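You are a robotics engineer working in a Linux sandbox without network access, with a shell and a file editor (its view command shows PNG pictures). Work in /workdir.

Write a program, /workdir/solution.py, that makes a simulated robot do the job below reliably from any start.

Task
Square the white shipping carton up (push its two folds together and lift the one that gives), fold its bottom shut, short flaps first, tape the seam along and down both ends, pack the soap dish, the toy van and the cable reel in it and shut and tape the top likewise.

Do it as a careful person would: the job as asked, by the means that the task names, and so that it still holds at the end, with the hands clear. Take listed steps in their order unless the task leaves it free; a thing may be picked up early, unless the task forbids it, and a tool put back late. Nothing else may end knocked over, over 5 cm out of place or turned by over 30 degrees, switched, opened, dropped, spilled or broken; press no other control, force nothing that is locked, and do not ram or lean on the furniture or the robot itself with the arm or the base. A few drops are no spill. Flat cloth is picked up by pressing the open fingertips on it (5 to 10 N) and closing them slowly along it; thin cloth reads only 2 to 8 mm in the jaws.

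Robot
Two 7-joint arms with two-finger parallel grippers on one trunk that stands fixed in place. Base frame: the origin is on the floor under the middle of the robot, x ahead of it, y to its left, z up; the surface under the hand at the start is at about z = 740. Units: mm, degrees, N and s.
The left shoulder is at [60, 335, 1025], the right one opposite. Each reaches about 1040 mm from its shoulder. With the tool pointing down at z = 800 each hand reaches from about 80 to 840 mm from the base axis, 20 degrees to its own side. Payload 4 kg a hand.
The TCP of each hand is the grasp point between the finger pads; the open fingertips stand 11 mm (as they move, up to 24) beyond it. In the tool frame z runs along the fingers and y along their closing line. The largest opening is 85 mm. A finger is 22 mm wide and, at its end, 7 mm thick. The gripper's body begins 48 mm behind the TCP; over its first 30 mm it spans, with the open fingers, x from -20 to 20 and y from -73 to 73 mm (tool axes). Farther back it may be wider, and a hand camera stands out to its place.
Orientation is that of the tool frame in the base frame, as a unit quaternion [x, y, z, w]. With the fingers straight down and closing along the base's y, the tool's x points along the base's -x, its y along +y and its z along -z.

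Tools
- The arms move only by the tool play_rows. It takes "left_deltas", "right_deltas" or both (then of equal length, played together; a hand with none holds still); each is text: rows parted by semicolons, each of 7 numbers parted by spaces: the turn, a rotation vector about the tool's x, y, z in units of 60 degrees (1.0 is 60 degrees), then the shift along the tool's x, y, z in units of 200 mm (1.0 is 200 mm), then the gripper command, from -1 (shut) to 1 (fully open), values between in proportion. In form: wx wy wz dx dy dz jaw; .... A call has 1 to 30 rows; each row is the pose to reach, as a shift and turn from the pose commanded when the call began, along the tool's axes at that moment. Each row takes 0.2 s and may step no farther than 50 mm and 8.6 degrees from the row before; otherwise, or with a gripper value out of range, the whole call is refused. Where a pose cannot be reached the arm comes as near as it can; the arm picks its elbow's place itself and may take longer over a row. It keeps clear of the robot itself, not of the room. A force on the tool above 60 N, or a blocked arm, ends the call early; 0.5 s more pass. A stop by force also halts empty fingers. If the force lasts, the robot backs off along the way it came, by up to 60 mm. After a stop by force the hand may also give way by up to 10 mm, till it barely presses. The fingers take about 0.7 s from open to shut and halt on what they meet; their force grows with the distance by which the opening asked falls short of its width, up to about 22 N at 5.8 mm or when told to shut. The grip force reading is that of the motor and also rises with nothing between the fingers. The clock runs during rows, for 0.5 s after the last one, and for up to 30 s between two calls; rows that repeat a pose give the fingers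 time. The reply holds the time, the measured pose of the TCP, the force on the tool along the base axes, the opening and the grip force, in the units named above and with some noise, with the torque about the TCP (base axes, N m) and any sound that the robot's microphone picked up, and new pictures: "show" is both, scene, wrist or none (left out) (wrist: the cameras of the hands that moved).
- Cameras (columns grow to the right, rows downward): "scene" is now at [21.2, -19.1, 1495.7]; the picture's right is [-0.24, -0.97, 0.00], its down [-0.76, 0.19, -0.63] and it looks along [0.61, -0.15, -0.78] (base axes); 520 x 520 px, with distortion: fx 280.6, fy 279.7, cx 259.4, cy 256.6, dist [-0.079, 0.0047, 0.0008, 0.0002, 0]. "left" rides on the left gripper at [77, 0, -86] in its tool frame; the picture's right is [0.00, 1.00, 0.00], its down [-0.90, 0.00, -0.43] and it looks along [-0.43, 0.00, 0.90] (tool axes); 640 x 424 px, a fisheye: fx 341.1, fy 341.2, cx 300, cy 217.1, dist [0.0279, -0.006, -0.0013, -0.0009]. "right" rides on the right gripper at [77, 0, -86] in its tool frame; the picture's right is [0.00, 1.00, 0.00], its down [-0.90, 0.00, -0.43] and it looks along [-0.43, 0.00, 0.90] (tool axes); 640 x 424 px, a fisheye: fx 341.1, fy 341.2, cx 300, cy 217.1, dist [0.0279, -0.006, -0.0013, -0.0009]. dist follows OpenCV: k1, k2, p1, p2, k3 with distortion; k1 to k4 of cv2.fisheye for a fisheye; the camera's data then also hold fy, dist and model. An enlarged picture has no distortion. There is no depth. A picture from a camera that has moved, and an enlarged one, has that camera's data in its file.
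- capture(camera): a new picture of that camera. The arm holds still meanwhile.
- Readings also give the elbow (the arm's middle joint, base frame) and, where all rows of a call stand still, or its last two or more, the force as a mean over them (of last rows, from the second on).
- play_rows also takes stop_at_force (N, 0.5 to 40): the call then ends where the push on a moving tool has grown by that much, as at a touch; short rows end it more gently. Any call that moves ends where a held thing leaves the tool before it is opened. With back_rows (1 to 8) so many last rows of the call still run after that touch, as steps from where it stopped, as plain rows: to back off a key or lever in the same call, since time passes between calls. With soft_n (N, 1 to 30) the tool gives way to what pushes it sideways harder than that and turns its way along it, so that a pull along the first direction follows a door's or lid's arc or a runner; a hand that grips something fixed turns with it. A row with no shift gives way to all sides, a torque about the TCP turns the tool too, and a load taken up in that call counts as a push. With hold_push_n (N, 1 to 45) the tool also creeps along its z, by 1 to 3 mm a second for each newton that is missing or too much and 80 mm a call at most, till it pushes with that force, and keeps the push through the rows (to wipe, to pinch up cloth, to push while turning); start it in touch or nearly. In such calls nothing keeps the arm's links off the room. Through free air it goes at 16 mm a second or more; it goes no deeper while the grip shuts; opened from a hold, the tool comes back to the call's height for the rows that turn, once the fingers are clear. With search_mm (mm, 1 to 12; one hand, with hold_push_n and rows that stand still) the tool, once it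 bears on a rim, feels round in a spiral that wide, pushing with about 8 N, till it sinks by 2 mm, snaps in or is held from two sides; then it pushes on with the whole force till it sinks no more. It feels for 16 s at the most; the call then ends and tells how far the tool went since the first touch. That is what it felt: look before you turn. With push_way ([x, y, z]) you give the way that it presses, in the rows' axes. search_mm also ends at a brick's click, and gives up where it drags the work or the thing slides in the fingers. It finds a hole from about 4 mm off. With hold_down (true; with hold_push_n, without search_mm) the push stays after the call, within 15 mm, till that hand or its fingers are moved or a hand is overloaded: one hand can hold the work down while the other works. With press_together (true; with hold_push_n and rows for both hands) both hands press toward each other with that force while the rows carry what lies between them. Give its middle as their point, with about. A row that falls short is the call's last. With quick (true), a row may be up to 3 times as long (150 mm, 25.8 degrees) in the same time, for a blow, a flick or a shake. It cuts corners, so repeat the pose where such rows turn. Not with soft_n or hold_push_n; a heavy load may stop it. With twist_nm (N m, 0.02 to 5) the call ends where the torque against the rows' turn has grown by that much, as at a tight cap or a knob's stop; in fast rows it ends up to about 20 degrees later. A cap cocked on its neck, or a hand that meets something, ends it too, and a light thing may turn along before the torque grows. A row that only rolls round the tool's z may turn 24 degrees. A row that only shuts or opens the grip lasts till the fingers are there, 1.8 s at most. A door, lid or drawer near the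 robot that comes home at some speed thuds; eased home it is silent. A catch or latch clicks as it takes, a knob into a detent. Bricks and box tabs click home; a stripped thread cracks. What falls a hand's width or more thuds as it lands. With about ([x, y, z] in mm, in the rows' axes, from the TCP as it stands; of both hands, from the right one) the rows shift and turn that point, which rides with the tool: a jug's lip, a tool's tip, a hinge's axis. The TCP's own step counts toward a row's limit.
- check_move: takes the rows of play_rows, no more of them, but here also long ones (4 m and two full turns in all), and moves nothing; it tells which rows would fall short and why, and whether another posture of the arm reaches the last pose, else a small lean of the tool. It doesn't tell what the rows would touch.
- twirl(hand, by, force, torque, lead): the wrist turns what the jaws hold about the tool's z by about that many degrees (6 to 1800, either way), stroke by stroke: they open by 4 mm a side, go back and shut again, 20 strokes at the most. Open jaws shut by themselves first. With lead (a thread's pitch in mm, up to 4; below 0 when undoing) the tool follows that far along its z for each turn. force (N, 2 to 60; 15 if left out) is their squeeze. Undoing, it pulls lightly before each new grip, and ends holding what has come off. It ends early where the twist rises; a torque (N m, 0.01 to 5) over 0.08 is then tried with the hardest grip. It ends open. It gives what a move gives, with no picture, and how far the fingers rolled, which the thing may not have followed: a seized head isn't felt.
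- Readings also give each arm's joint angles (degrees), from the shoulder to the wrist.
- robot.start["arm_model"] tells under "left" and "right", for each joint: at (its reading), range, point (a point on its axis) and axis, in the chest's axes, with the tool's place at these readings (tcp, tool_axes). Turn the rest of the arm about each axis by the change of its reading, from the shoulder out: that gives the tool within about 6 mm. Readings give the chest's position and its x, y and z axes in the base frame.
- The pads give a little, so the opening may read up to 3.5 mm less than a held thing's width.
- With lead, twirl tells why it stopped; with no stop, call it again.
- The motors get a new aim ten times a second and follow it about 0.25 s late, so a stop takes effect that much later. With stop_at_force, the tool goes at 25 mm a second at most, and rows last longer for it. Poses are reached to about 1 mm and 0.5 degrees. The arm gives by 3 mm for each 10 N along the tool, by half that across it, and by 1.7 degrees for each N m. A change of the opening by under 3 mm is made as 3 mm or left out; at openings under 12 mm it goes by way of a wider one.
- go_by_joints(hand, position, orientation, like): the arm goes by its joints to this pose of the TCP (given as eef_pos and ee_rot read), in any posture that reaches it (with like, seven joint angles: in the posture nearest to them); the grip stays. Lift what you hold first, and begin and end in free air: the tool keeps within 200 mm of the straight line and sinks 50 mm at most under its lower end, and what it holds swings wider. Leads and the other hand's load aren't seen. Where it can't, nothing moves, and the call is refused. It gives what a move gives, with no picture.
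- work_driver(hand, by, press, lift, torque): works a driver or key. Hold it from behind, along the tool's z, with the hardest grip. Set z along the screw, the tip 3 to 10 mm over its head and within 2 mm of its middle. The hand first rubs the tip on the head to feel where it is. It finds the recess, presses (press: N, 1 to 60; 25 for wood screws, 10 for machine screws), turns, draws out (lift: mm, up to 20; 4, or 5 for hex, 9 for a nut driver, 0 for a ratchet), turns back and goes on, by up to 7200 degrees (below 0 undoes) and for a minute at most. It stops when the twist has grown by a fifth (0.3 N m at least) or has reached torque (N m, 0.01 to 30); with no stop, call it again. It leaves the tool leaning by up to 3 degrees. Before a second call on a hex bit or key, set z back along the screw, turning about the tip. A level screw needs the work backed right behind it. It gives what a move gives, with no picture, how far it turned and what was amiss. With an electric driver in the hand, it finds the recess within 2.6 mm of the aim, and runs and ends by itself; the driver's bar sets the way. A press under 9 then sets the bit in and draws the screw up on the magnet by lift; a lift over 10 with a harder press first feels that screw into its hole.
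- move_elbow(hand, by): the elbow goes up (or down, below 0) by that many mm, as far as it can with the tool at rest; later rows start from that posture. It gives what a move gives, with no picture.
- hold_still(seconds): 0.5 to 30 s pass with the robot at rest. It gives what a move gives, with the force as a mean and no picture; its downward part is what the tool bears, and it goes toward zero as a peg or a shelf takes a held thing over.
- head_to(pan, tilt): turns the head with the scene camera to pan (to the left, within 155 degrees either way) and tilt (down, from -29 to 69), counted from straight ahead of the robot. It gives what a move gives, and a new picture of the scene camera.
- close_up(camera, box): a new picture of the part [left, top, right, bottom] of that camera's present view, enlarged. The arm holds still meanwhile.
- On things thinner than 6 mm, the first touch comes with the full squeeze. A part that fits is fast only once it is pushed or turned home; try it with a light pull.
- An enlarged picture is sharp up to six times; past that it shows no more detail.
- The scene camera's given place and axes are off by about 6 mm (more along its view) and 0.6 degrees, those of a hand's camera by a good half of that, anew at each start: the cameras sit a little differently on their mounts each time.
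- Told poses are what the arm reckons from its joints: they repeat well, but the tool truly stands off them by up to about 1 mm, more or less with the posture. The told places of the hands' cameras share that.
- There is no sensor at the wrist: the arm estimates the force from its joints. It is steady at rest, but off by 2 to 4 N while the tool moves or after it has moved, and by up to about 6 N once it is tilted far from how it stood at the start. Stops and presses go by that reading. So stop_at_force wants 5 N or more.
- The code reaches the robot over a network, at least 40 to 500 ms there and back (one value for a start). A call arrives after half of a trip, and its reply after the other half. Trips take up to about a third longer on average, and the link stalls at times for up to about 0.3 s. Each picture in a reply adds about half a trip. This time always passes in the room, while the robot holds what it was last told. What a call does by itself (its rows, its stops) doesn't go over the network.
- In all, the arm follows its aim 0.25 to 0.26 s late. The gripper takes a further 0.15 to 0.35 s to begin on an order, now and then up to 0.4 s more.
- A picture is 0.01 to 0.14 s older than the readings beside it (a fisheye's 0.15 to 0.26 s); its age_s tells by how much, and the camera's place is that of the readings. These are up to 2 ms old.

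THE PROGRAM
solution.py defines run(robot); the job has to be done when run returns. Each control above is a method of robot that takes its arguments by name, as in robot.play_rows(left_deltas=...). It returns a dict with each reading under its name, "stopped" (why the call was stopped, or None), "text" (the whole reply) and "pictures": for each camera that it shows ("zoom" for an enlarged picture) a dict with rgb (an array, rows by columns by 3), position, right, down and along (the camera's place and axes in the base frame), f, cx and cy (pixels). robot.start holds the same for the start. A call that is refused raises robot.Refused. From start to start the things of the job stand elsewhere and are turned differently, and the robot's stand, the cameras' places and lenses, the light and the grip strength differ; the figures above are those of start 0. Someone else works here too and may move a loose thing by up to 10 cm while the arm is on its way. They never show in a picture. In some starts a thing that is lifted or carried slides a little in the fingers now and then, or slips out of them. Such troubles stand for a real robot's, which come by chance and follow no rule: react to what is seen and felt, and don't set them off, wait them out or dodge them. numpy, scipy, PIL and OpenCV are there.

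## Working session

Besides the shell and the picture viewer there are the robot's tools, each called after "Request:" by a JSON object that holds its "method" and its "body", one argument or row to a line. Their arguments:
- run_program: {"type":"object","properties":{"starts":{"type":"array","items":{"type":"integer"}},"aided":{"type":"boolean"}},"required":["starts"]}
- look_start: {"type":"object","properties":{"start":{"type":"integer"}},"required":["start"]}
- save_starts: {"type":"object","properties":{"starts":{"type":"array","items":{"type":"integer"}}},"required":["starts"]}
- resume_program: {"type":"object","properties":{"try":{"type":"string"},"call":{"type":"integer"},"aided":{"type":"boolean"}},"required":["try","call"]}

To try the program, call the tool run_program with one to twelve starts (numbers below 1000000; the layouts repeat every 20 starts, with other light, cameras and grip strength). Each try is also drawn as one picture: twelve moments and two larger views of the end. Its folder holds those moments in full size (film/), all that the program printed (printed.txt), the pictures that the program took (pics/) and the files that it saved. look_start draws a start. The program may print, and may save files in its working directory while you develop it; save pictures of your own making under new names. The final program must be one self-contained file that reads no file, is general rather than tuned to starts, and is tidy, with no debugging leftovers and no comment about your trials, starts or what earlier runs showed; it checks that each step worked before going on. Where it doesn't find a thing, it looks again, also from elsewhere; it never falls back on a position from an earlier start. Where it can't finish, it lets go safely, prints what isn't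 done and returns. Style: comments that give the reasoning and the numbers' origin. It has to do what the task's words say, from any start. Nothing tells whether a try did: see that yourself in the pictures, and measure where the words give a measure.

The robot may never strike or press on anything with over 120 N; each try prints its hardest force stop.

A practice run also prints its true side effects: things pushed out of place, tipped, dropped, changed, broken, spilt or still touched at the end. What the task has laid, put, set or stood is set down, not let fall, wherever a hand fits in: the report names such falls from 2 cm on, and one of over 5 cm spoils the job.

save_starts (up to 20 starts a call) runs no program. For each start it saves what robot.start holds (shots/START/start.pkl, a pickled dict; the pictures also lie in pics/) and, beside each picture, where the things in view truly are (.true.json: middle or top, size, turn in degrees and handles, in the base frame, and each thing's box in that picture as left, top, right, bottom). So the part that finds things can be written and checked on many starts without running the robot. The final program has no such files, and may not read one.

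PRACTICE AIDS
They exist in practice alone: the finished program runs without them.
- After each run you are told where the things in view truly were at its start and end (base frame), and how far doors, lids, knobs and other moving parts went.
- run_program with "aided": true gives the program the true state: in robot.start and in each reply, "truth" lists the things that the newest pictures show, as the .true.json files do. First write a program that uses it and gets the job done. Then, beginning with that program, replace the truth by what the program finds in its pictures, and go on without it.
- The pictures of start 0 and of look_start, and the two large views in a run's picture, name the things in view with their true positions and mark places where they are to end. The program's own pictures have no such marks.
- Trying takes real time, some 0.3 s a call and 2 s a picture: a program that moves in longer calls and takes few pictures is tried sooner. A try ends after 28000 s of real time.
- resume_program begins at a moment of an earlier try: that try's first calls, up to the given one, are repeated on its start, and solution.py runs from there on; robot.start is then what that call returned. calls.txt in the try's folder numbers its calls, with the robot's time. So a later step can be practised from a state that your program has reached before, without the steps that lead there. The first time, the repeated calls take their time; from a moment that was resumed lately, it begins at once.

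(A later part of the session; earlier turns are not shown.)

Request:
{"method": "run_program", "body": {
  "starts": [72,73,74,75,76,77,78,79,80,81,82,83]
}}

```text
start 72: the program ran to its end; ended at 981 s after 423 calls; force stops 0; side effects: none; picture: runs/053_start72/film.png
truly, at the start (base frame, mm): white shipping carton middle [370.0, 267.0, 742.0], turned -97.0 degrees; soap dish middle [433.0, -96.0, 760.0], turned -8.0 degrees; white shipping carton inside top [326.0, 272.0, 813.0], turned -97.0 degrees; toy van middle [420.0, -180.0, 767.0], turned -8.0 degrees; cable reel middle [410.0, -254.0, 764.0], turned -8.0 degrees; picking board middle [420.0, -180.0, 744.0], turned -8.0 degrees; blue tape gun middle [417.0, 470.0, 769.0], turned 5.0 degrees; white shipping carton right top flap middle [431.0, 88.0, 744.0], turned to -0.0 degrees (shut 90.0, open 0.0); white shipping carton back top flap middle [439.0, 118.0, 751.0], turned to 0.0 degrees (shut 90.0, open 0.0); white shipping carton right wall middle [350.0, 98.0, 744.0], turned to 2.0 degrees (shut 90.0, open 0.0); white shipping carton back wall middle [353.0, 128.0, 751.0], turned to 178.0 degrees (shut 90.0, open 0.0); white shipping carton left top flap middle [456.0, 287.0, 748.0], turned to 0.0 degrees (shut 90.0, open 0.0); white shipping carton left wall middle [374.0, 297.0, 748.0], turned to 2.0 degrees (shut 90.0, open 0.0); white shipping carton front top flap middle [456.0, 257.0, 742.0], turned to 0.0 degrees (shut 90.0, open 0.0); white shipping carton right bottom flap middle [268.0, 108.0, 744.0], turned to -0.0 degrees (shut 90.0, open 0.0); white shipping carton left bottom flap middle [292.0, 307.0, 748.0], turned to 0.0 degrees (shut 90.0, open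 0.0)
truly, at the end (base frame, mm): white shipping carton middle [454.0, 31.0, 792.0], turned -136.0 degrees; blue tape gun middle [420.0, 469.0, 769.0], turned 5.0 degrees; white shipping carton left top flap middle [451.0, 126.0, 839.0], turned to 90.0 degrees (shut 90.0, open 0.0); white shipping carton back top flap middle [375.0, 105.0, 843.0], turned to 90.3 degrees (shut 90.0, open 0.0); white shipping carton left wall middle [475.0, 152.0, 792.0], turned to 88.0 degrees (shut 90.0, open 0.0); white shipping carton back wall middle [351.0, 131.0, 792.0], turned to 92.0 degrees (shut 90.0, open 0.0)
truly, parts that move: white shipping carton right top flap turns from 90 (shut) to 0 (open) degrees: -0 at the start, -0.3 to 146.8 on the way, 90.1 at the end; white shipping carton back top flap turns from 90 (shut) to 0 (open) degrees: 0 at the start, -72.7 to 90.3 on the way, 90.3 at the end; white shipping carton right wall turns from 90 (shut) to 0 (open) degrees: 2 at the start, 2 to 135 on the way, 88 at the end; white shipping carton back wall turns from 90 (shut) to 0 (open) degrees: 178 at the start, 45 to 178 on the way, 92 at the end; white shipping carton left top flap turns from 90 (shut) to 0 (open) degrees: 0 at the start, -1.3 to 145.7 on the way, 90 at the end; white shipping carton left wall turns from 90 (shut) to 0 (open) degrees: 2 at the start, 2 to 135 on the way, 88 at the end; white shipping carton front top flap turns from 90 (shut) to 0 (open) degrees: 0 at the start, -75.8 to 90.4 on the way, 90.3 at the end; white shipping carton right bottom flap turns from 90 (shut) to 0 (open) degrees: -0 at the start, -0 to 144.2 on the way, 89.7 at the end
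END t981

start 73: the program ran to its end; ended at 820 s after 411 calls; force stops 0; side effects: none; picture: runs/053_start73/film.png
truly, at the start (base frame, mm): soap dish middle [497.0, -267.0, 760.0], turned 39.0 degrees; white shipping carton inside top [395.0, 110.0, 813.0], turned -90.0 degrees; toy van middle [550.0, -333.0, 767.0], turned 39.0 degrees; cable reel middle [597.0, -392.0, 764.0], turned 39.0 degrees; white shipping carton left wall middle [440.0, 140.0, 748.0], turned to 2.0 degrees (shut 90.0, open 0.0); white shipping carton left bottom flap middle [358.0, 140.0, 748.0], turned to 0.0 degrees (shut 90.0, open 0.0); white shipping carton left top flap middle [522.0, 140.0, 748.0], turned to 0.0 degrees (shut 90.0, open 0.0); white shipping carton front bottom flap middle [354.0, 110.0, 742.0], turned to 0.0 degrees (shut 90.0, open 0.0); white shipping carton front top flap middle [526.0, 110.0, 742.0], turned to 0.0 degrees (shut 90.0, open 0.0); white shipping carton back wall middle [440.0, -30.0, 751.0], turned to 178.0 degrees (shut 90.0, open 0.0); blue tape gun middle [462.0, 319.0, 769.0], turned -6.0 degrees; white shipping carton back bottom flap middle [354.0, -30.0, 751.0], turned to 0.0 degrees (shut 90.0, open 0.0); picking board middle [550.0, -333.0, 744.0], turned 39.0 degrees; white shipping carton back top flap middle [526.0, -30.0, 751.0], turned to 0.0 degrees (shut 90.0, open 0.0)
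truly, at the end (base frame, mm): white shipping carton middle [463.0, 12.0, 792.0], turned -138.0 degrees; blue tape gun middle [465.0, 317.0, 769.0], turned -7.0 degrees; white shipping carton left top flap middle [463.0, 106.0, 839.0], turned to 90.2 degrees (shut 90.0, open 0.0); white shipping carton back top flap middle [386.0, 87.0, 843.0], turned to 90.3 degrees (shut 90.0, open 0.0); picking board middle [550.0, -333.0, 744.0], turned 39.0 degrees
truly, parts that move: white shipping carton left wall turns from 90 (shut) to 0 (open) degrees: 2 at the start, 2 to 135 on the way, 87.2 at the end; white shipping carton left bottom flap turns from 90 (shut) to 0 (open) degrees: 0 at the start, 0 to 150.5 on the way, 89.7 at the end; white shipping carton left top flap turns from 90 (shut) to 0 (open) degrees: 0 at the start, -0.9 to 149.3 on the way, 90.2 at the end; white shipping carton front bottom flap turns from 90 (shut) to 0 (open) degrees: 0 at the start, 0 to 90.4 on the way, 90.2 at the end; white shipping carton front top flap turns from 90 (shut) to 0 (open) degrees: 0 at the start, -74.9 to 90.4 on the way, 90.3 at the end; white shipping carton back wall turns from 90 (shut) to 0 (open) degrees: 178 at the start, 45 to 178 on the way, 92.8 at the end; white shipping carton back bottom flap turns from 90 (shut) to 0 (open) degrees: 0 at the start, 0 to 90.4 on the way, 90.2 at the end; white shipping carton back top flap turns from 90 (shut) to 0 (open) degrees: 0 at the start, -74.2 to 90.3 on the way, 90.3 at the end
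END t820

start 74: the program ran to its end; ended at 854 s after 413 calls; force stops 0; side effects: none; picture: runs/053_start74/film.png
truly, at the start (base frame, mm): white shipping carton middle [365.0, 278.0, 742.0], turned -85.0 degrees; soap dish middle [513.0, -115.0, 760.0], turned -37.0 degrees; white shipping carton inside top [321.0, 274.0, 813.0], turned -85.0 degrees; toy van middle [462.0, -183.0, 767.0], turned -37.0 degrees; cable reel middle [417.0, -243.0, 764.0], turned -37.0 degrees; picking board middle [462.0, -183.0, 744.0], turned -37.0 degrees; blue tape gun middle [441.0, 551.0, 769.0], turned 16.0 degrees; white shipping carton left top flap middle [444.0, 316.0, 748.0], turned to 0.0 degrees (shut 90.0, open 0.0); white shipping carton right top flap middle [462.0, 116.0, 744.0], turned to -0.0 degrees (shut 90.0, open 0.0); carton leaflet middle [721.0, 148.0, 873.0], turned -90.0 degrees; white shipping carton back top flap middle [463.0, 147.0, 751.0], turned to 0.0 degrees (shut 90.0, open 0.0); white shipping carton front top flap middle [451.0, 286.0, 742.0], turned to 0.0 degrees (shut 90.0, open 0.0); white shipping carton right wall middle [380.0, 109.0, 744.0], turned to 2.0 degrees (shut 90.0, open 0.0); white shipping carton left wall middle [362.0, 308.0, 748.0], turned to 2.0 degrees (shut 90.0, open 0.0); white shipping carton back wall middle [377.0, 139.0, 751.0], turned to 178.0 degrees (shut 90.0, open 0.0); white shipping carton right bottom flap middle [298.0, 102.0, 744.0], turned to -0.0 degrees (shut 90.0, open 0.0)
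truly, at the end (base frame, mm): white shipping carton middle [464.0, 42.0, 792.0], turned -136.0 degrees; white shipping carton left top flap middle [460.0, 137.0, 839.0], turned to 90.1 degrees (shut 90.0, open 0.0); white shipping carton back top flap middle [384.0, 115.0, 843.0], turned to 90.3 degrees (shut 90.0, open 0.0); blue tape gun middle [441.0, 552.0, 769.0], turned 17.0 degrees; white shipping carton left wall middle [484.0, 163.0, 792.0], turned to 87.3 degrees (shut 90.0, open 0.0); white shipping carton back wall middle [359.0, 141.0, 792.0], turned to 92.7 degrees (shut 90.0, open 0.0); white shipping carton front top flap middle [439.0, 68.0, 843.0], turned to 90.3 degrees (shut 90.0, open 0.0)
truly, parts that move: white shipping carton left top flap turns from 90 (shut) to 0 (open) degrees: 0 at the start, -1.2 to 144.5 on the way, 90.1 at the end; white shipping carton right top flap turns from 90 (shut) to 0 (open) degrees: -0 at the start, -1.1 to 150 on the way, 90.6 at the end; white shipping carton back top flap turns from 90 (shut) to 0 (open) degrees: 0 at the start, -73.4 to 90.4 on the way, 90.3 at the end; white shipping carton front top flap turns from 90 (shut) to 0 (open) degrees: 0 at the start, -74.9 to 90.4 on the way, 90.3 at the end; white shipping carton right wall turns from 90 (shut) to 0 (open) degrees: 2 at the start, 2 to 135 on the way, 87.3 at the end; white shipping carton left wall turns from 90 (shut) to 0 (open) degrees: 2 at the start, 2 to 135 on the way, 87.3 at the end; white shipping carton back wall turns from 90 (shut) to 0 (open) degrees: 178 at the start, 45 to 178 on the way, 92.7 at the end; white shipping carton right bottom flap turns from 90 (shut) to 0 (open) degrees: -0 at the start, -0 to 151.6 on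 the way, 89.7 at the end
END t854

start 75: the program ran to its end; ended at 1177 s after 490 calls; force stops 0; side effects: none; picture: runs/053_start75/film.png
truly, at the start (base frame, mm): soap dish middle [484.0, -229.0, 760.0], turned 3.0 degrees; white shipping carton inside top [384.0, 131.0, 813.0], turned -89.0 degrees; toy van middle [488.0, -314.0, 767.0], turned 3.0 degrees; cable reel middle [493.0, -389.0, 764.0], turned 3.0 degrees; white shipping carton left wall middle [428.0, 161.0, 748.0], turned to 2.0 degrees (shut 90.0, open 0.0); white shipping carton left top flap middle [510.0, 162.0, 748.0], turned to 0.0 degrees (shut 90.0, open 0.0); white shipping carton front top flap middle [515.0, 132.0, 742.0], turned to 0.0 degrees (shut 90.0, open 0.0); picking board middle [488.0, -314.0, 744.0], turned 3.0 degrees; white shipping carton left bottom flap middle [346.0, 160.0, 748.0], turned to 0.0 degrees (shut 90.0, open 0.0); white shipping carton back wall middle [430.0, -9.0, 751.0], turned to 178.0 degrees (shut 90.0, open 0.0); white shipping carton front bottom flap middle [342.0, 130.0, 742.0], turned to 0.0 degrees (shut 90.0, open 0.0); white shipping carton back top flap middle [516.0, -8.0, 751.0], turned to 0.0 degrees (shut 90.0, open 0.0); white shipping carton back bottom flap middle [344.0, -10.0, 751.0], turned to 0.0 degrees (shut 90.0, open 0.0); blue tape gun middle [505.0, 405.0, 769.0], turned 12.0 degrees
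truly, at the end (base frame, mm): white shipping carton middle [462.0, 6.0, 792.0], turned -138.0 degrees; blue tape gun middle [510.0, 407.0, 769.0], turned 12.0 degrees; picking board middle [488.0, -314.0, 744.0], turned 3.0 degrees; white shipping carton left top flap middle [462.0, 101.0, 839.0], turned to 90.0 degrees (shut 90.0, open 0.0); white shipping carton back top flap middle [386.0, 83.0, 843.0], turned to 90.3 degrees (shut 90.0, open 0.0)
truly, parts that move: white shipping carton left wall turns from 90 (shut) to 0 (open) degrees: 2 at the start, 2 to 135 on the way, 87.9 at the end; white shipping carton left top flap turns from 90 (shut) to 0 (open) degrees: 0 at the start, 0 to 148.4 on the way, 90 at the end; white shipping carton front top flap turns from 90 (shut) to 0 (open) degrees: 0 at the start, -75.6 to 90.4 on the way, 90.3 at the end; white shipping carton left bottom flap turns from 90 (shut) to 0 (open) degrees: 0 at the start, 0 to 154.4 on the way, 89.7 at the end; white shipping carton back wall turns from 90 (shut) to 0 (open) degrees: 178 at the start, 45 to 178 on the way, 92.1 at the end; white shipping carton front bottom flap turns from 90 (shut) to 0 (open) degrees: 0 at the start, 0 to 90.4 on the way, 90.2 at the end; white shipping carton back top flap turns from 90 (shut) to 0 (open) degrees: 0 at the start, -73.7 to 90.3 on the way, 90.3 at the end; white shipping carton back bottom flap turns from 90 (shut) to 0 (open) degrees: 0 at the start, 0 to 90.4 on the way, 90.2 at the end
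Trouble: stopped in row 14 (left hand): the held thing left the tool; the commanded pose is now the measured one
END t1177

start 76: the program ran to its end; ended at 1368 s after 609 calls; force stops 0; side effects: none; picture: runs/053_start76/film.png
truly, at the start (base frame, mm): soap dish middle [348.0, -179.0, 760.0], turned 53.0 degrees; white shipping carton inside top [327.0, 172.0, 813.0], turned -88.0 degrees; toy van middle [416.0, -229.0, 767.0], turned 53.0 degrees; cable reel middle [477.0, -274.0, 764.0], turned 53.0 degrees; white shipping carton left top flap middle [453.0, 207.0, 748.0], turned to 0.0 degrees (shut 90.0, open 0.0); blue tape gun middle [422.0, 373.0, 769.0], turned -5.0 degrees; white shipping carton front top flap middle [458.0, 177.0, 742.0], turned to 0.0 degrees (shut 90.0, open 0.0); white shipping carton left wall middle [370.0, 204.0, 748.0], turned to 2.0 degrees (shut 90.0, open 0.0); carton leaflet middle [684.0, 45.0, 873.0], turned -89.0 degrees; white shipping carton left bottom flap middle [288.0, 201.0, 748.0], turned to 0.0 degrees (shut 90.0, open 0.0); white shipping carton back top flap middle [463.0, 37.0, 751.0], turned to 0.0 degrees (shut 90.0, open 0.0); white shipping carton front bottom flap middle [285.0, 171.0, 742.0], turned to 0.0 degrees (shut 90.0, open 0.0); picking board middle [416.0, -229.0, 744.0], turned 53.0 degrees; white shipping carton back wall middle [377.0, 34.0, 751.0], turned to 178.0 degrees (shut 90.0, open 0.0); white shipping carton back bottom flap middle [291.0, 31.0, 751.0], turned to 0.0 degrees (shut 90.0, open 0.0)
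truly, at the end (base frame, mm): white shipping carton middle [438.0, 10.0, 792.0], turned -138.0 degrees; blue tape gun middle [420.0, 375.0, 769.0], turned -4.0 degrees; white shipping carton left top flap middle [439.0, 106.0, 839.0], turned to 90.0 degrees (shut 90.0, open 0.0); white shipping carton back top flap middle [364.0, 89.0, 843.0], turned to 90.3 degrees (shut 90.0, open 0.0); picking board middle [416.0, -229.0, 744.0], turned 53.0 degrees; white shipping carton left wall middle [465.0, 131.0, 792.0], turned to 88.7 degrees (shut 90.0, open 0.0)
truly, parts that move: white shipping carton left top flap turns from 90 (shut) to 0 (open) degrees: 0 at the start, -1.5 to 148.2 on the way, 90 at the end; white shipping carton front top flap turns from 90 (shut) to 0 (open) degrees: 0 at the start, -76.1 to 90.4 on the way, 90.3 at the end; white shipping carton left wall turns from 90 (shut) to 0 (open) degrees: 2 at the start, 2 to 135 on the way, 88.7 at the end; white shipping carton left bottom flap turns from 90 (shut) to 0 (open) degrees: 0 at the start, 0 to 160.3 on the way, 89.7 at the end; white shipping carton back top flap turns from 90 (shut) to 0 (open) degrees: 0 at the start, -72.4 to 90.3 on the way, 90.3 at the end; white shipping carton front bottom flap turns from 90 (shut) to 0 (open) degrees: 0 at the start, 0 to 90.5 on the way, 90.2 at the end; white shipping carton back wall turns from 90 (shut) to 0 (open) degrees: 178 at the start, 45 to 178 on the way, 91.3 at the end; white shipping carton back bottom flap turns from 90 (shut) to 0 (open) degrees: 0 at the start, 0 to 90.5 on the way, 90.2 at the end
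Trouble: stopped in row 5 (left hand): the held thing left the tool; the commanded pose is now the measured one
Trouble: the roller does not meet the carton
END t1367

start 77: the program ran to its end; ended at 1104 s after 477 calls; force stops 0; side effects: none; picture: runs/053_start77/film.png
truly, at the start (base frame, mm): soap dish middle [473.0, -66.0, 760.0], turned 6.0 degrees; white shipping carton inside top [315.0, 245.0, 813.0], turned -90.0 degrees; toy van middle [482.0, -151.0, 767.0], turned 6.0 degrees; cable reel middle [490.0, -225.0, 764.0], turned 6.0 degrees; picking board middle [482.0, -151.0, 744.0], turned 6.0 degrees; white shipping carton right top flap middle [442.0, 75.0, 744.0], turned to -0.0 degrees (shut 90.0, open 0.0); white shipping carton back top flap middle [446.0, 105.0, 751.0], turned to 0.0 degrees (shut 90.0, open 0.0); white shipping carton left top flap middle [442.0, 275.0, 748.0], turned to 0.0 degrees (shut 90.0, open 0.0); white shipping carton right wall middle [360.0, 75.0, 744.0], turned to 2.0 degrees (shut 90.0, open 0.0); white shipping carton front top flap middle [446.0, 245.0, 742.0], turned to 0.0 degrees (shut 90.0, open 0.0); white shipping carton back wall middle [360.0, 105.0, 751.0], turned to 178.0 degrees (shut 90.0, open 0.0); blue tape gun middle [451.0, 530.0, 769.0], turned -8.0 degrees; white shipping carton left wall middle [360.0, 275.0, 748.0], turned to 2.0 degrees (shut 90.0, open 0.0); carton leaflet middle [708.0, 77.0, 873.0], turned -92.0 degrees; white shipping carton right bottom flap middle [277.0, 75.0, 744.0], turned to -0.0 degrees (shut 90.0, open 0.0); white shipping carton back bottom flap middle [273.0, 105.0, 751.0], turned to 0.0 degrees (shut 90.0, open 0.0)
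truly, at the end (base frame, mm): white shipping carton middle [466.0, 64.0, 792.0], turned -133.0 degrees; white shipping carton left top flap middle [458.0, 158.0, 839.0], turned to 90.0 degrees (shut 90.0, open 0.0); white shipping carton back top flap middle [383.0, 132.0, 843.0], turned to 90.3 degrees (shut 90.0, open 0.0); blue tape gun middle [455.0, 528.0, 769.0], turned -8.0 degrees; white shipping carton left wall middle [481.0, 185.0, 792.0], turned to 87.3 degrees (shut 90.0, open 0.0); white shipping carton back wall middle [357.0, 157.0, 792.0], turned to 92.7 degrees (shut 90.0, open 0.0); white shipping carton front top flap middle [440.0, 88.0, 843.0], turned to 90.3 degrees (shut 90.0, open 0.0)
truly, parts that move: white shipping carton right top flap turns from 90 (shut) to 0 (open) degrees: -0 at the start, -0.1 to 148.3 on the way, 90 at the end; white shipping carton back top flap turns from 90 (shut) to 0 (open) degrees: 0 at the start, -73 to 90.3 on the way, 90.3 at the end; white shipping carton left top flap turns from 90 (shut) to 0 (open) degrees: 0 at the start, -1.3 to 147.4 on the way, 90 at the end; white shipping carton right wall turns from 90 (shut) to 0 (open) degrees: 2 at the start, 2 to 135 on the way, 87.3 at the end; white shipping carton front top flap turns from 90 (shut) to 0 (open) degrees: 0 at the start, -76.9 to 90.3 on the way, 90.3 at the end; white shipping carton back wall turns from 90 (shut) to 0 (open) degrees: 178 at the start, 45 to 178 on the way, 92.7 at the end; white shipping carton left wall turns from 90 (shut) to 0 (open) degrees: 2 at the start, 2 to 135 on the way, 87.3 at the end; white shipping carton right bottom flap turns from 90 (shut) to 0 (open) degrees: -0 at the start, -0 to 148.5 on the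 way, 89.7 at the end
Trouble: stopped (left hand): the held thing left the tool; the commanded pose is now the measured one
END t1103

start 78: the program ran to its end; ended at 1257 s after 502 calls; force stops 6, the hardest at 139 N; side effects: order box back top is still touched; picture: runs/053_start78/film.png
truly, at the start (base frame, mm): soap dish middle [522.0, -303.0, 760.0], turned 94.0 degrees; white shipping carton inside top [375.0, 133.0, 813.0], turned -102.0 degrees; toy van middle [607.0, -297.0, 767.0], turned 94.0 degrees; cable reel middle [681.0, -292.0, 764.0], turned 94.0 degrees; white shipping carton left wall middle [425.0, 153.0, 748.0], turned to 2.0 degrees (shut 90.0, open 0.0); white shipping carton left top flap middle [505.0, 136.0, 748.0], turned to 0.0 degrees (shut 90.0, open 0.0); white shipping carton front top flap middle [503.0, 106.0, 742.0], turned to 0.0 degrees (shut 90.0, open 0.0); white shipping carton left bottom flap middle [344.0, 170.0, 748.0], turned to 0.0 degrees (shut 90.0, open 0.0); picking board middle [607.0, -297.0, 744.0], turned 94.0 degrees; white shipping carton front bottom flap middle [334.0, 142.0, 742.0], turned to 0.0 degrees (shut 90.0, open 0.0); white shipping carton back wall middle [389.0, -13.0, 751.0], turned to 178.0 degrees (shut 90.0, open 0.0); white shipping carton back top flap middle [474.0, -31.0, 751.0], turned to 0.0 degrees (shut 90.0, open 0.0); white shipping carton back bottom flap middle [305.0, 5.0, 751.0], turned to 0.0 degrees (shut 90.0, open 0.0); white shipping carton right wall middle [383.0, -43.0, 744.0], turned to 2.0 degrees (shut 90.0, open 0.0); white shipping carton right top flap middle [464.0, -60.0, 744.0], turned to -0.0 degrees (shut 90.0, open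 0.0); blue tape gun middle [476.0, 334.0, 769.0], turned -4.0 degrees
truly, at the end (base frame, mm): white shipping carton middle [468.0, 6.0, 792.0], turned -137.0 degrees; white shipping carton back wall middle [366.0, 107.0, 792.0], turned to 92.0 degrees (shut 90.0, open 0.0); white shipping carton back top flap middle [390.0, 81.0, 843.0], turned to 90.3 degrees (shut 90.0, open 0.0); blue tape gun middle [367.0, 206.0, 769.0], turned 52.0 degrees; white shipping carton right top flap middle [368.0, 12.0, 839.0], turned to 90.0 degrees (shut 90.0, open 0.0); white shipping carton left top flap middle [466.0, 101.0, 839.0], turned to 90.0 degrees (shut 90.0, open 0.0); white shipping carton right wall middle [343.0, -14.0, 792.0], turned to 88.0 degrees (shut 90.0, open 0.0); white shipping carton front top flap middle [443.0, 32.0, 843.0], turned to 90.3 degrees (shut 90.0, open 0.0); white shipping carton left wall middle [491.0, 127.0, 792.0], turned to 88.0 degrees (shut 90.0, open 0.0); carton leaflet middle [738.0, 22.0, 873.0], turned -87.0 degrees
truly, parts that move: white shipping carton left wall turns from 90 (shut) to 0 (open) degrees: 2 at the start, 2 to 135 on the way, 88 at the end; white shipping carton left top flap turns from 90 (shut) to 0 (open) degrees: 0 at the start, 0 to 149.3 on the way, 90 at the end; white shipping carton front top flap turns from 90 (shut) to 0 (open) degrees: 0 at the start, -75.8 to 90.4 on the way, 90.3 at the end; white shipping carton left bottom flap turns from 90 (shut) to 0 (open) degrees: 0 at the start, 0 to 151.5 on the way, 89.7 at the end; white shipping carton front bottom flap turns from 90 (shut) to 0 (open) degrees: 0 at the start, 0 to 90.4 on the way, 90.2 at the end; white shipping carton back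 wall turns from 90 (shut) to 0 (open) degrees: 178 at the start, 45 to 178 on the way, 92 at the end; white shipping carton back top flap turns from 90 (shut) to 0 (open) degrees: 0 at the start, -74.6 to 90.3 on the way, 90.3 at the end; white shipping carton back bottom flap turns from 90 (shut) to 0 (open) degrees: 0 at the start, 0 to 90.4 on the way, 90.2 at the end
Trouble: stopped (left hand): the held thing left the tool; the commanded pose is now the measured one
Trouble: stopped in row 13 (left hand): the force on the tool passed its limit at 138 N (the readings are from after the stop); the commanded pose is now the measured one
Trouble: stopped in row 13 (left hand): the force on the tool passed its limit at 139 N (the readings are from after the stop); the commanded pose is now the measured one
Trouble: stopped in row 13 (left hand): the force on the tool passed its limit at 119 N (the readings are from after the stop); the commanded pose is now the measured one
Trouble: stopped in row 13 (left hand): the force on the tool passed its limit at 114 N (the readings are from after the stop); the commanded pose is now the measured one
Trouble: stopped in row 13 (left hand): the force on the tool passed its limit at 90 N (the readings are from after the stop); the commanded pose is now the measured one
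Trouble: stopped in row 13 (left hand): the force on the tool passed its limit at 130 N (the readings are from after the stop); the commanded pose is now the measured one
Trouble: the tape gun's handle was not caught
FAIL 14 tape the top

start 79: the program ran to its end; ended at 903 s after 425 calls; force stops 0; side effects: none; picture: runs/053_start79/film.png
truly, at the start (base frame, mm): soap dish middle [510.0, -323.0, 760.0], turned -102.0 degrees; white shipping carton inside top [324.0, 112.0, 813.0], turned -86.0 degrees; toy van middle [427.0, -305.0, 767.0], turned -102.0 degrees; cable reel middle [353.0, -290.0, 764.0], turned -102.0 degrees; white shipping carton left top flap middle [449.0, 152.0, 748.0], turned to 0.0 degrees (shut 90.0, open 0.0); picking board middle [427.0, -305.0, 744.0], turned -102.0 degrees; white shipping carton left wall middle [367.0, 145.0, 748.0], turned to 2.0 degrees (shut 90.0, open 0.0); white shipping carton front top flap middle [455.0, 122.0, 742.0], turned to 0.0 degrees (shut 90.0, open 0.0); white shipping carton left bottom flap middle [284.0, 139.0, 748.0], turned to 0.0 degrees (shut 90.0, open 0.0); white shipping carton front bottom flap middle [283.0, 109.0, 742.0], turned to 0.0 degrees (shut 90.0, open 0.0); white shipping carton back top flap middle [466.0, -18.0, 751.0], turned to 0.0 degrees (shut 90.0, open 0.0); white shipping carton back wall middle [379.0, -24.0, 751.0], turned to 178.0 degrees (shut 90.0, open 0.0); blue tape gun middle [428.0, 390.0, 769.0], turned 14.0 degrees; white shipping carton right top flap middle [464.0, -48.0, 744.0], turned to -0.0 degrees (shut 90.0, open 0.0); white shipping carton right wall middle [382.0, -54.0, 744.0], turned to 2.0 degrees (shut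 90.0, open 0.0); white shipping carton back bottom flap middle [293.0, -31.0, 751.0], turned to 0.0 degrees (shut 90.0, open 0.0)
truly, at the end (base frame, mm): white shipping carton middle [440.0, 11.0, 792.0], turned -139.0 degrees; blue tape gun middle [430.0, 393.0, 769.0], turned 14.0 degrees; picking board middle [427.0, -305.0, 744.0], turned -102.0 degrees; white shipping carton left top flap middle [442.0, 105.0, 839.0], turned to 90.3 degrees (shut 90.0, open 0.0); white shipping carton back top flap middle [365.0, 88.0, 843.0], turned to 90.4 degrees (shut 90.0, open 0.0); white shipping carton left wall middle [467.0, 130.0, 792.0], turned to 87.5 degrees (shut 90.0, open 0.0)
truly, parts that move: white shipping carton left top flap turns from 90 (shut) to 0 (open) degrees: 0 at the start, -0.7 to 145.4 on the way, 90.3 at the end; white shipping carton left wall turns from 90 (shut) to 0 (open) degrees: 2 at the start, 2 to 135 on the way, 87.5 at the end; white shipping carton front top flap turns from 90 (shut) to 0 (open) degrees: 0 at the start, -75.1 to 90.4 on the way, 90.4 at the end; white shipping carton left bottom flap turns from 90 (shut) to 0 (open) degrees: 0 at the start, 0 to 144.6 on the way, 89.7 at the end; white shipping carton front bottom flap turns from 90 (shut) to 0 (open) degrees: 0 at the start, 0 to 90.4 on the way, 90.2 at the end; white shipping carton back top flap turns from 90 (shut) to 0 (open) degrees: 0 at the start, -74.9 to 90.4 on the way, 90.4 at the end; white shipping carton back wall turns from 90 (shut) to 0 (open) degrees: 178 at the start, 45 to 178 on the way, 92.5 at the end; white shipping carton right top flap turns from 90 (shut) to 0 (open) degrees: -0 at the start, -0.7 to 151.3 on the way, 91.4 at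 the end
END t903

start 80: the program ran to its end; ended at 902 s after 410 calls; force stops 0; side effects: none; picture: runs/053_start80/film.png
truly, at the start (base frame, mm): soap dish middle [538.0, -370.0, 760.0], turned -170.0 degrees; white shipping carton inside top [429.0, 131.0, 813.0], turned -89.0 degrees; toy van middle [523.0, -286.0, 767.0], turned -170.0 degrees; cable reel middle [509.0, -212.0, 764.0], turned -170.0 degrees; white shipping carton left wall middle [473.0, 162.0, 748.0], turned to 2.0 degrees (shut 90.0, open 0.0); white shipping carton left bottom flap middle [391.0, 160.0, 748.0], turned to 0.0 degrees (shut 90.0, open 0.0); white shipping carton front bottom flap middle [387.0, 130.0, 742.0], turned to 0.0 degrees (shut 90.0, open 0.0); white shipping carton left top flap middle [555.0, 164.0, 748.0], turned to 0.0 degrees (shut 90.0, open 0.0); white shipping carton front top flap middle [560.0, 134.0, 742.0], turned to 0.0 degrees (shut 90.0, open 0.0); white shipping carton back wall middle [476.0, -8.0, 751.0], turned to 178.0 degrees (shut 90.0, open 0.0); picking board middle [523.0, -286.0, 744.0], turned -170.0 degrees; white shipping carton back bottom flap middle [390.0, -10.0, 751.0], turned to 0.0 degrees (shut 90.0, open 0.0); white shipping carton back top flap middle [563.0, -6.0, 751.0], turned to 0.0 degrees (shut 90.0, open 0.0); blue tape gun middle [516.0, 356.0, 769.0], turned 11.0 degrees
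truly, at the end (base frame, mm): white shipping carton middle [472.0, 11.0, 792.0], turned -138.0 degrees; blue tape gun middle [516.0, 356.0, 769.0], turned 11.0 degrees; white shipping carton left top flap middle [472.0, 107.0, 839.0], turned to 90.1 degrees (shut 90.0, open 0.0); white shipping carton back top flap middle [396.0, 89.0, 843.0], turned to 90.3 degrees (shut 90.0, open 0.0); picking board middle [523.0, -286.0, 744.0], turned -170.0 degrees
truly, parts that move: white shipping carton left wall turns from 90 (shut) to 0 (open) degrees: 2 at the start, 2 to 135 on the way, 88.3 at the end; white shipping carton left bottom flap turns from 90 (shut) to 0 (open) degrees: 0 at the start, 0 to 160 on the way, 89.7 at the end; white shipping carton front bottom flap turns from 90 (shut) to 0 (open) degrees: 0 at the start, 0 to 90.4 on the way, 90.2 at the end; white shipping carton left top flap turns from 90 (shut) to 0 (open) degrees: 0 at the start, -0.7 to 148.1 on the way, 90.1 at the end; white shipping carton front top flap turns from 90 (shut) to 0 (open) degrees: 0 at the start, -75.1 to 90.4 on the way, 90.3 at the end; white shipping carton back wall turns from 90 (shut) to 0 (open) degrees: 178 at the start, 45 to 178 on the way, 91.7 at the end; white shipping carton back bottom flap turns from 90 (shut) to 0 (open) degrees: 0 at the start, 0 to 90.4 on the way, 90 at the end; white shipping carton back top flap turns from 90 (shut) to 0 (open) degrees: 0 at the start, -73.2 to 90.3 on the way, 90.3 at the end
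END t901

start 81: the program ran to its end; ended at 932 s after 419 calls; force stops 0; side effects: none; picture: runs/053_start81/film.png
truly, at the start (base frame, mm): soap dish middle [546.0, -284.0, 760.0], turned -121.0 degrees; white shipping carton inside top [341.0, 153.0, 813.0], turned -91.0 degrees; toy van middle [473.0, -240.0, 767.0], turned -121.0 degrees; cable reel middle [409.0, -201.0, 764.0], turned -121.0 degrees; white shipping carton left top flap middle [469.0, 181.0, 748.0], turned to 0.0 degrees (shut 90.0, open 0.0); white shipping carton front top flap middle [472.0, 150.0, 742.0], turned to 0.0 degrees (shut 90.0, open 0.0); white shipping carton left wall middle [386.0, 182.0, 748.0], turned to 2.0 degrees (shut 90.0, open 0.0); carton leaflet middle [765.0, 146.0, 873.0], turned -83.0 degrees; picking board middle [473.0, -240.0, 744.0], turned -121.0 degrees; white shipping carton left bottom flap middle [304.0, 184.0, 748.0], turned to 0.0 degrees (shut 90.0, open 0.0); blue tape gun middle [447.0, 438.0, 769.0], turned -6.0 degrees; white shipping carton back top flap middle [469.0, 10.0, 751.0], turned to 0.0 degrees (shut 90.0, open 0.0); white shipping carton back wall middle [382.0, 12.0, 751.0], turned to 178.0 degrees (shut 90.0, open 0.0); white shipping carton front bottom flap middle [299.0, 154.0, 742.0], turned to 0.0 degrees (shut 90.0, open 0.0); white shipping carton back bottom flap middle [296.0, 14.0, 751.0], turned to 0.0 degrees (shut 90.0, open 0.0)
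truly, at the end (base frame, mm): white shipping carton middle [461.0, 11.0, 792.0], turned -139.0 degrees; blue tape gun middle [448.0, 439.0, 769.0], turned -5.0 degrees; white shipping carton left top flap middle [462.0, 105.0, 839.0], turned to 90.3 degrees (shut 90.0, open 0.0); white shipping carton back top flap middle [385.0, 87.0, 843.0], turned to 90.3 degrees (shut 90.0, open 0.0); picking board middle [473.0, -240.0, 744.0], turned -121.0 degrees
truly, parts that move: white shipping carton left top flap turns from 90 (shut) to 0 (open) degrees: 0 at the start, -0.1 to 147.8 on the way, 90.3 at the end; white shipping carton front top flap turns from 90 (shut) to 0 (open) degrees: 0 at the start, -75.2 to 90.4 on the way, 90.4 at the end; white shipping carton left wall turns from 90 (shut) to 0 (open) degrees: 2 at the start, 2 to 135 on the way, 87.2 at the end; white shipping carton left bottom flap turns from 90 (shut) to 0 (open) degrees: 0 at the start, 0 to 151.1 on the way, 89.7 at the end; white shipping carton back top flap turns from 90 (shut) to 0 (open) degrees: 0 at the start, -73.6 to 90.4 on the way, 90.3 at the end; white shipping carton back wall turns from 90 (shut) to 0 (open) degrees: 178 at the start, 45 to 178 on the way, 92.8 at the end; white shipping carton front bottom flap turns from 90 (shut) to 0 (open) degrees: 0 at the start, 0 to 90.4 on the way, 90.2 at the end; white shipping carton back bottom flap turns from 90 (shut) to 0 (open) degrees: 0 at the start, 0 to 90.4 on the way, 90 at the end
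END t932

start 82: the program ran to its end; ended at 770 s after 287 calls; force stops 8, the hardest at 116 N; side effects: order box is still touched; picture: runs/053_start82/film.png
truly, at the start (base frame, mm): white shipping carton middle [351.0, 183.0, 742.0], turned -80.0 degrees; soap dish middle [599.0, -202.0, 760.0], turned -105.0 degrees; white shipping carton inside top [307.0, 175.0, 813.0], turned -80.0 degrees; toy van middle [517.0, -181.0, 767.0], turned -105.0 degrees; cable reel middle [445.0, -162.0, 764.0], turned -105.0 degrees; white shipping carton left top flap middle [427.0, 227.0, 748.0], turned to 0.0 degrees (shut 90.0, open 0.0); carton leaflet middle [696.0, 157.0, 873.0], turned -90.0 degrees; white shipping carton front top flap middle [436.0, 198.0, 742.0], turned to 0.0 degrees (shut 90.0, open 0.0); picking board middle [517.0, -181.0, 744.0], turned -105.0 degrees; white shipping carton left wall middle [346.0, 212.0, 748.0], turned to 2.0 degrees (shut 90.0, open 0.0); blue tape gun middle [414.0, 535.0, 769.0], turned 7.0 degrees; white shipping carton back wall middle [375.0, 45.0, 751.0], turned to 178.0 degrees (shut 90.0, open 0.0); white shipping carton back top flap middle [460.0, 60.0, 751.0], turned to 0.0 degrees (shut 90.0, open 0.0); white shipping carton back bottom flap middle [290.0, 30.0, 751.0], turned to 0.0 degrees (shut 90.0, open 0.0); white shipping carton left bottom flap middle [265.0, 198.0, 748.0], turned to 0.0 degrees (shut 90.0, open 0.0); white shipping carton front bottom flap middle [266.0, 168.0, 742.0], turned to 0.0 degrees (shut 90.0, open 0.0)
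truly, at the end (base frame, mm): white shipping carton middle [389.0, 68.0, 866.0], turned -147.0 degrees; soap dish middle [600.0, -203.0, 760.0], turned -105.0 degrees; white shipping carton inside top [429.0, 7.0, 907.0], turned -147.0 degrees; toy van middle [518.0, -182.0, 767.0], turned -105.0 degrees; cable reel middle [445.0, -163.0, 764.0], turned -105.0 degrees; white shipping carton right wall middle [341.0, -49.0, 863.0], turned to 87.2 degrees (shut 90.0, open 0.0); white shipping carton front bottom flap middle [410.0, 37.0, 915.0], turned to 90.5 degrees (shut 90.0, open 0.0); white shipping carton right bottom flap middle [372.0, -32.0, 909.0], turned to 91.3 degrees (shut 90.0, open 0.0); white shipping carton front top flap middle [386.0, 73.0, 780.0], turned to -4.2 degrees (shut 90.0, open 0.0); white shipping carton right top flap middle [339.0, -46.0, 781.0], turned to 1.3 degrees (shut 90.0, open 0.0); blue tape gun middle [338.0, 140.0, 769.0], turned 38.0 degrees; white shipping carton back bottom flap middle [444.0, -27.0, 912.0], turned to 90.3 degrees (shut 90.0, open 0.0); white shipping carton left bottom flap middle [481.0, 43.0, 907.0], turned to 94.3 degrees (shut 90.0, open 0.0); white shipping carton back wall middle [462.0, -55.0, 860.0], turned to 92.8 degrees (shut 90.0, open 0.0); white shipping carton left wall middle [511.0, 62.0, 863.0], turned to 87.2 degrees (shut 90.0, open 0.0); white shipping carton back top flap middle [457.0, -47.0, 775.0], turned to 10.4 degrees (shut 90.0, open 0.0)
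truly, parts that move: white shipping carton left top flap turns from 90 (shut) to 0 (open) degrees: 0 at the start, 0 to 0.5 on the way, 0.5 at the end; white shipping carton front top flap turns from 90 (shut) to 0 (open) degrees: 0 at the start, -4.2 to 12.7 on the way, -4.2 at the end; white shipping carton left wall turns from 90 (shut) to 0 (open) degrees: 2 at the start, 2 to 135 on the way, 87.2 at the end; white shipping carton back wall turns from 90 (shut) to 0 (open) degrees: 178 at the start, 45 to 178 on the way, 92.8 at the end; white shipping carton back top flap turns from 90 (shut) to 0 (open) degrees: 0 at the start, -0.1 to 10.4 on the way, 10.4 at the end; white shipping carton back bottom flap turns from 90 (shut) to 0 (open) degrees: 0 at the start, 0 to 90.4 on the way, 90.3 at the end; white shipping carton left bottom flap turns from 90 (shut) to 0 (open) degrees: 0 at the start, 0 to 145.6 on the way, 94.3 at the end; white shipping carton front bottom flap turns from 90 (shut) to 0 (open) degrees: 0 at the start, 0 to 90.5 on the way, 90.5 at the end
Trouble: stopped (left hand): the held thing left the tool; the commanded pose is now the measured one
Trouble: stopped in row 12 (left hand): the force on the tool passed its limit at 77 N (the readings are from after the stop); the commanded pose is now the measured one
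Trouble: stopped in row 12 (left hand): the force on the tool passed its limit at 76 N (the readings are from after the stop); the commanded pose is now the measured one
Trouble: stopped in row 12 (left hand): the force on the tool passed its limit at 79 N (the readings are from after the stop); the commanded pose is now the measured one
Trouble: stopped in row 12 (left hand): the force on the tool passed its limit at 76 N (the readings are from after the stop); the commanded pose is now the measured one
Trouble: stopped in row 12 (left hand): the force on the tool passed its limit at 116 N (the readings are from after the stop); the commanded pose is now the measured one
Trouble: stopped in row 11 (left hand): the force on the tool passed its limit at 78 N (the readings are from after the stop); the commanded pose is now the measured one
Trouble: stopped in row 11 (left hand): the force on the tool passed its limit at 99 N (the readings are from after the stop); the commanded pose is now the measured one
FAIL 5 tape the bottom

start 83: the program ran to its end; ended at 811 s after 425 calls; force stops 0; side effects: none; picture: runs/053_start83/film.png
truly, at the start (base frame, mm): soap dish middle [691.0, -146.0, 760.0], turned -97.0 degrees; white shipping carton inside top [376.0, 271.0, 813.0], turned -89.0 degrees; toy van middle [607.0, -135.0, 767.0], turned -97.0 degrees; cable reel middle [533.0, -126.0, 764.0], turned -97.0 degrees; white shipping carton left top flap middle [503.0, 303.0, 748.0], turned to 0.0 degrees (shut 90.0, open 0.0); white shipping carton front top flap middle [507.0, 273.0, 742.0], turned to 0.0 degrees (shut 90.0, open 0.0); white shipping carton left wall middle [420.0, 302.0, 748.0], turned to 2.0 degrees (shut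 90.0, open 0.0); blue tape gun middle [471.0, 474.0, 769.0], turned 6.0 degrees; white shipping carton back top flap middle [510.0, 133.0, 751.0], turned to 0.0 degrees (shut 90.0, open 0.0); white shipping carton left bottom flap middle [338.0, 300.0, 748.0], turned to 0.0 degrees (shut 90.0, open 0.0); carton leaflet middle [791.0, 220.0, 873.0], turned -82.0 degrees; white shipping carton front bottom flap middle [334.0, 270.0, 742.0], turned to 0.0 degrees (shut 90.0, open 0.0); white shipping carton back wall middle [423.0, 132.0, 751.0], turned to 178.0 degrees (shut 90.0, open 0.0); white shipping carton right top flap middle [506.0, 103.0, 744.0], turned to -0.0 degrees (shut 90.0, open 0.0); white shipping carton right wall middle [424.0, 101.0, 744.0], turned to 2.0 degrees (shut 90.0, open 0.0); white shipping carton back bottom flap middle [337.0, 130.0, 751.0], turned to 0.0 degrees (shut 90.0, open 0.0)
truly, at the end (base frame, mm): white shipping carton middle [465.0, 33.0, 792.0], turned -136.0 degrees; blue tape gun middle [474.0, 476.0, 769.0], turned 7.0 degrees; white shipping carton left top flap middle [461.0, 127.0, 839.0], turned to 90.0 degrees (shut 90.0, open 0.0); white shipping carton back top flap middle [386.0, 106.0, 843.0], turned to 90.3 degrees (shut 90.0, open 0.0); white shipping carton left wall middle [486.0, 153.0, 792.0], turned to 87.5 degrees (shut 90.0, open 0.0); white shipping carton back wall middle [361.0, 131.0, 792.0], turned to 92.5 degrees (shut 90.0, open 0.0)
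truly, parts that move: white shipping carton left top flap turns from 90 (shut) to 0 (open) degrees: 0 at the start, -0.7 to 145.1 on the way, 90 at the end; white shipping carton front top flap turns from 90 (shut) to 0 (open) degrees: 0 at the start, -75.3 to 90.3 on the way, 90.3 at the end; white shipping carton left wall turns from 90 (shut) to 0 (open) degrees: 2 at the start, 2 to 135 on the way, 87.5 at the end; white shipping carton back top flap turns from 90 (shut) to 0 (open) degrees: 0 at the start, -73.4 to 90.3 on the way, 90.3 at the end; white shipping carton left bottom flap turns from 90 (shut) to 0 (open) degrees: 0 at the start, 0 to 149.2 on the way, 89.7 at the end; white shipping carton front bottom flap turns from 90 (shut) to 0 (open) degrees: 0 at the start, 0 to 90.3 on the way, 90.2 at the end; white shipping carton back wall turns from 90 (shut) to 0 (open) degrees: 178 at the start, 45 to 178 on the way, 92.5 at the end; white shipping carton right top flap turns from 90 (shut) to 0 (open) degrees: -0 at the start, -0.4 to 148.9 on the way, 90 at the end
END t811
```

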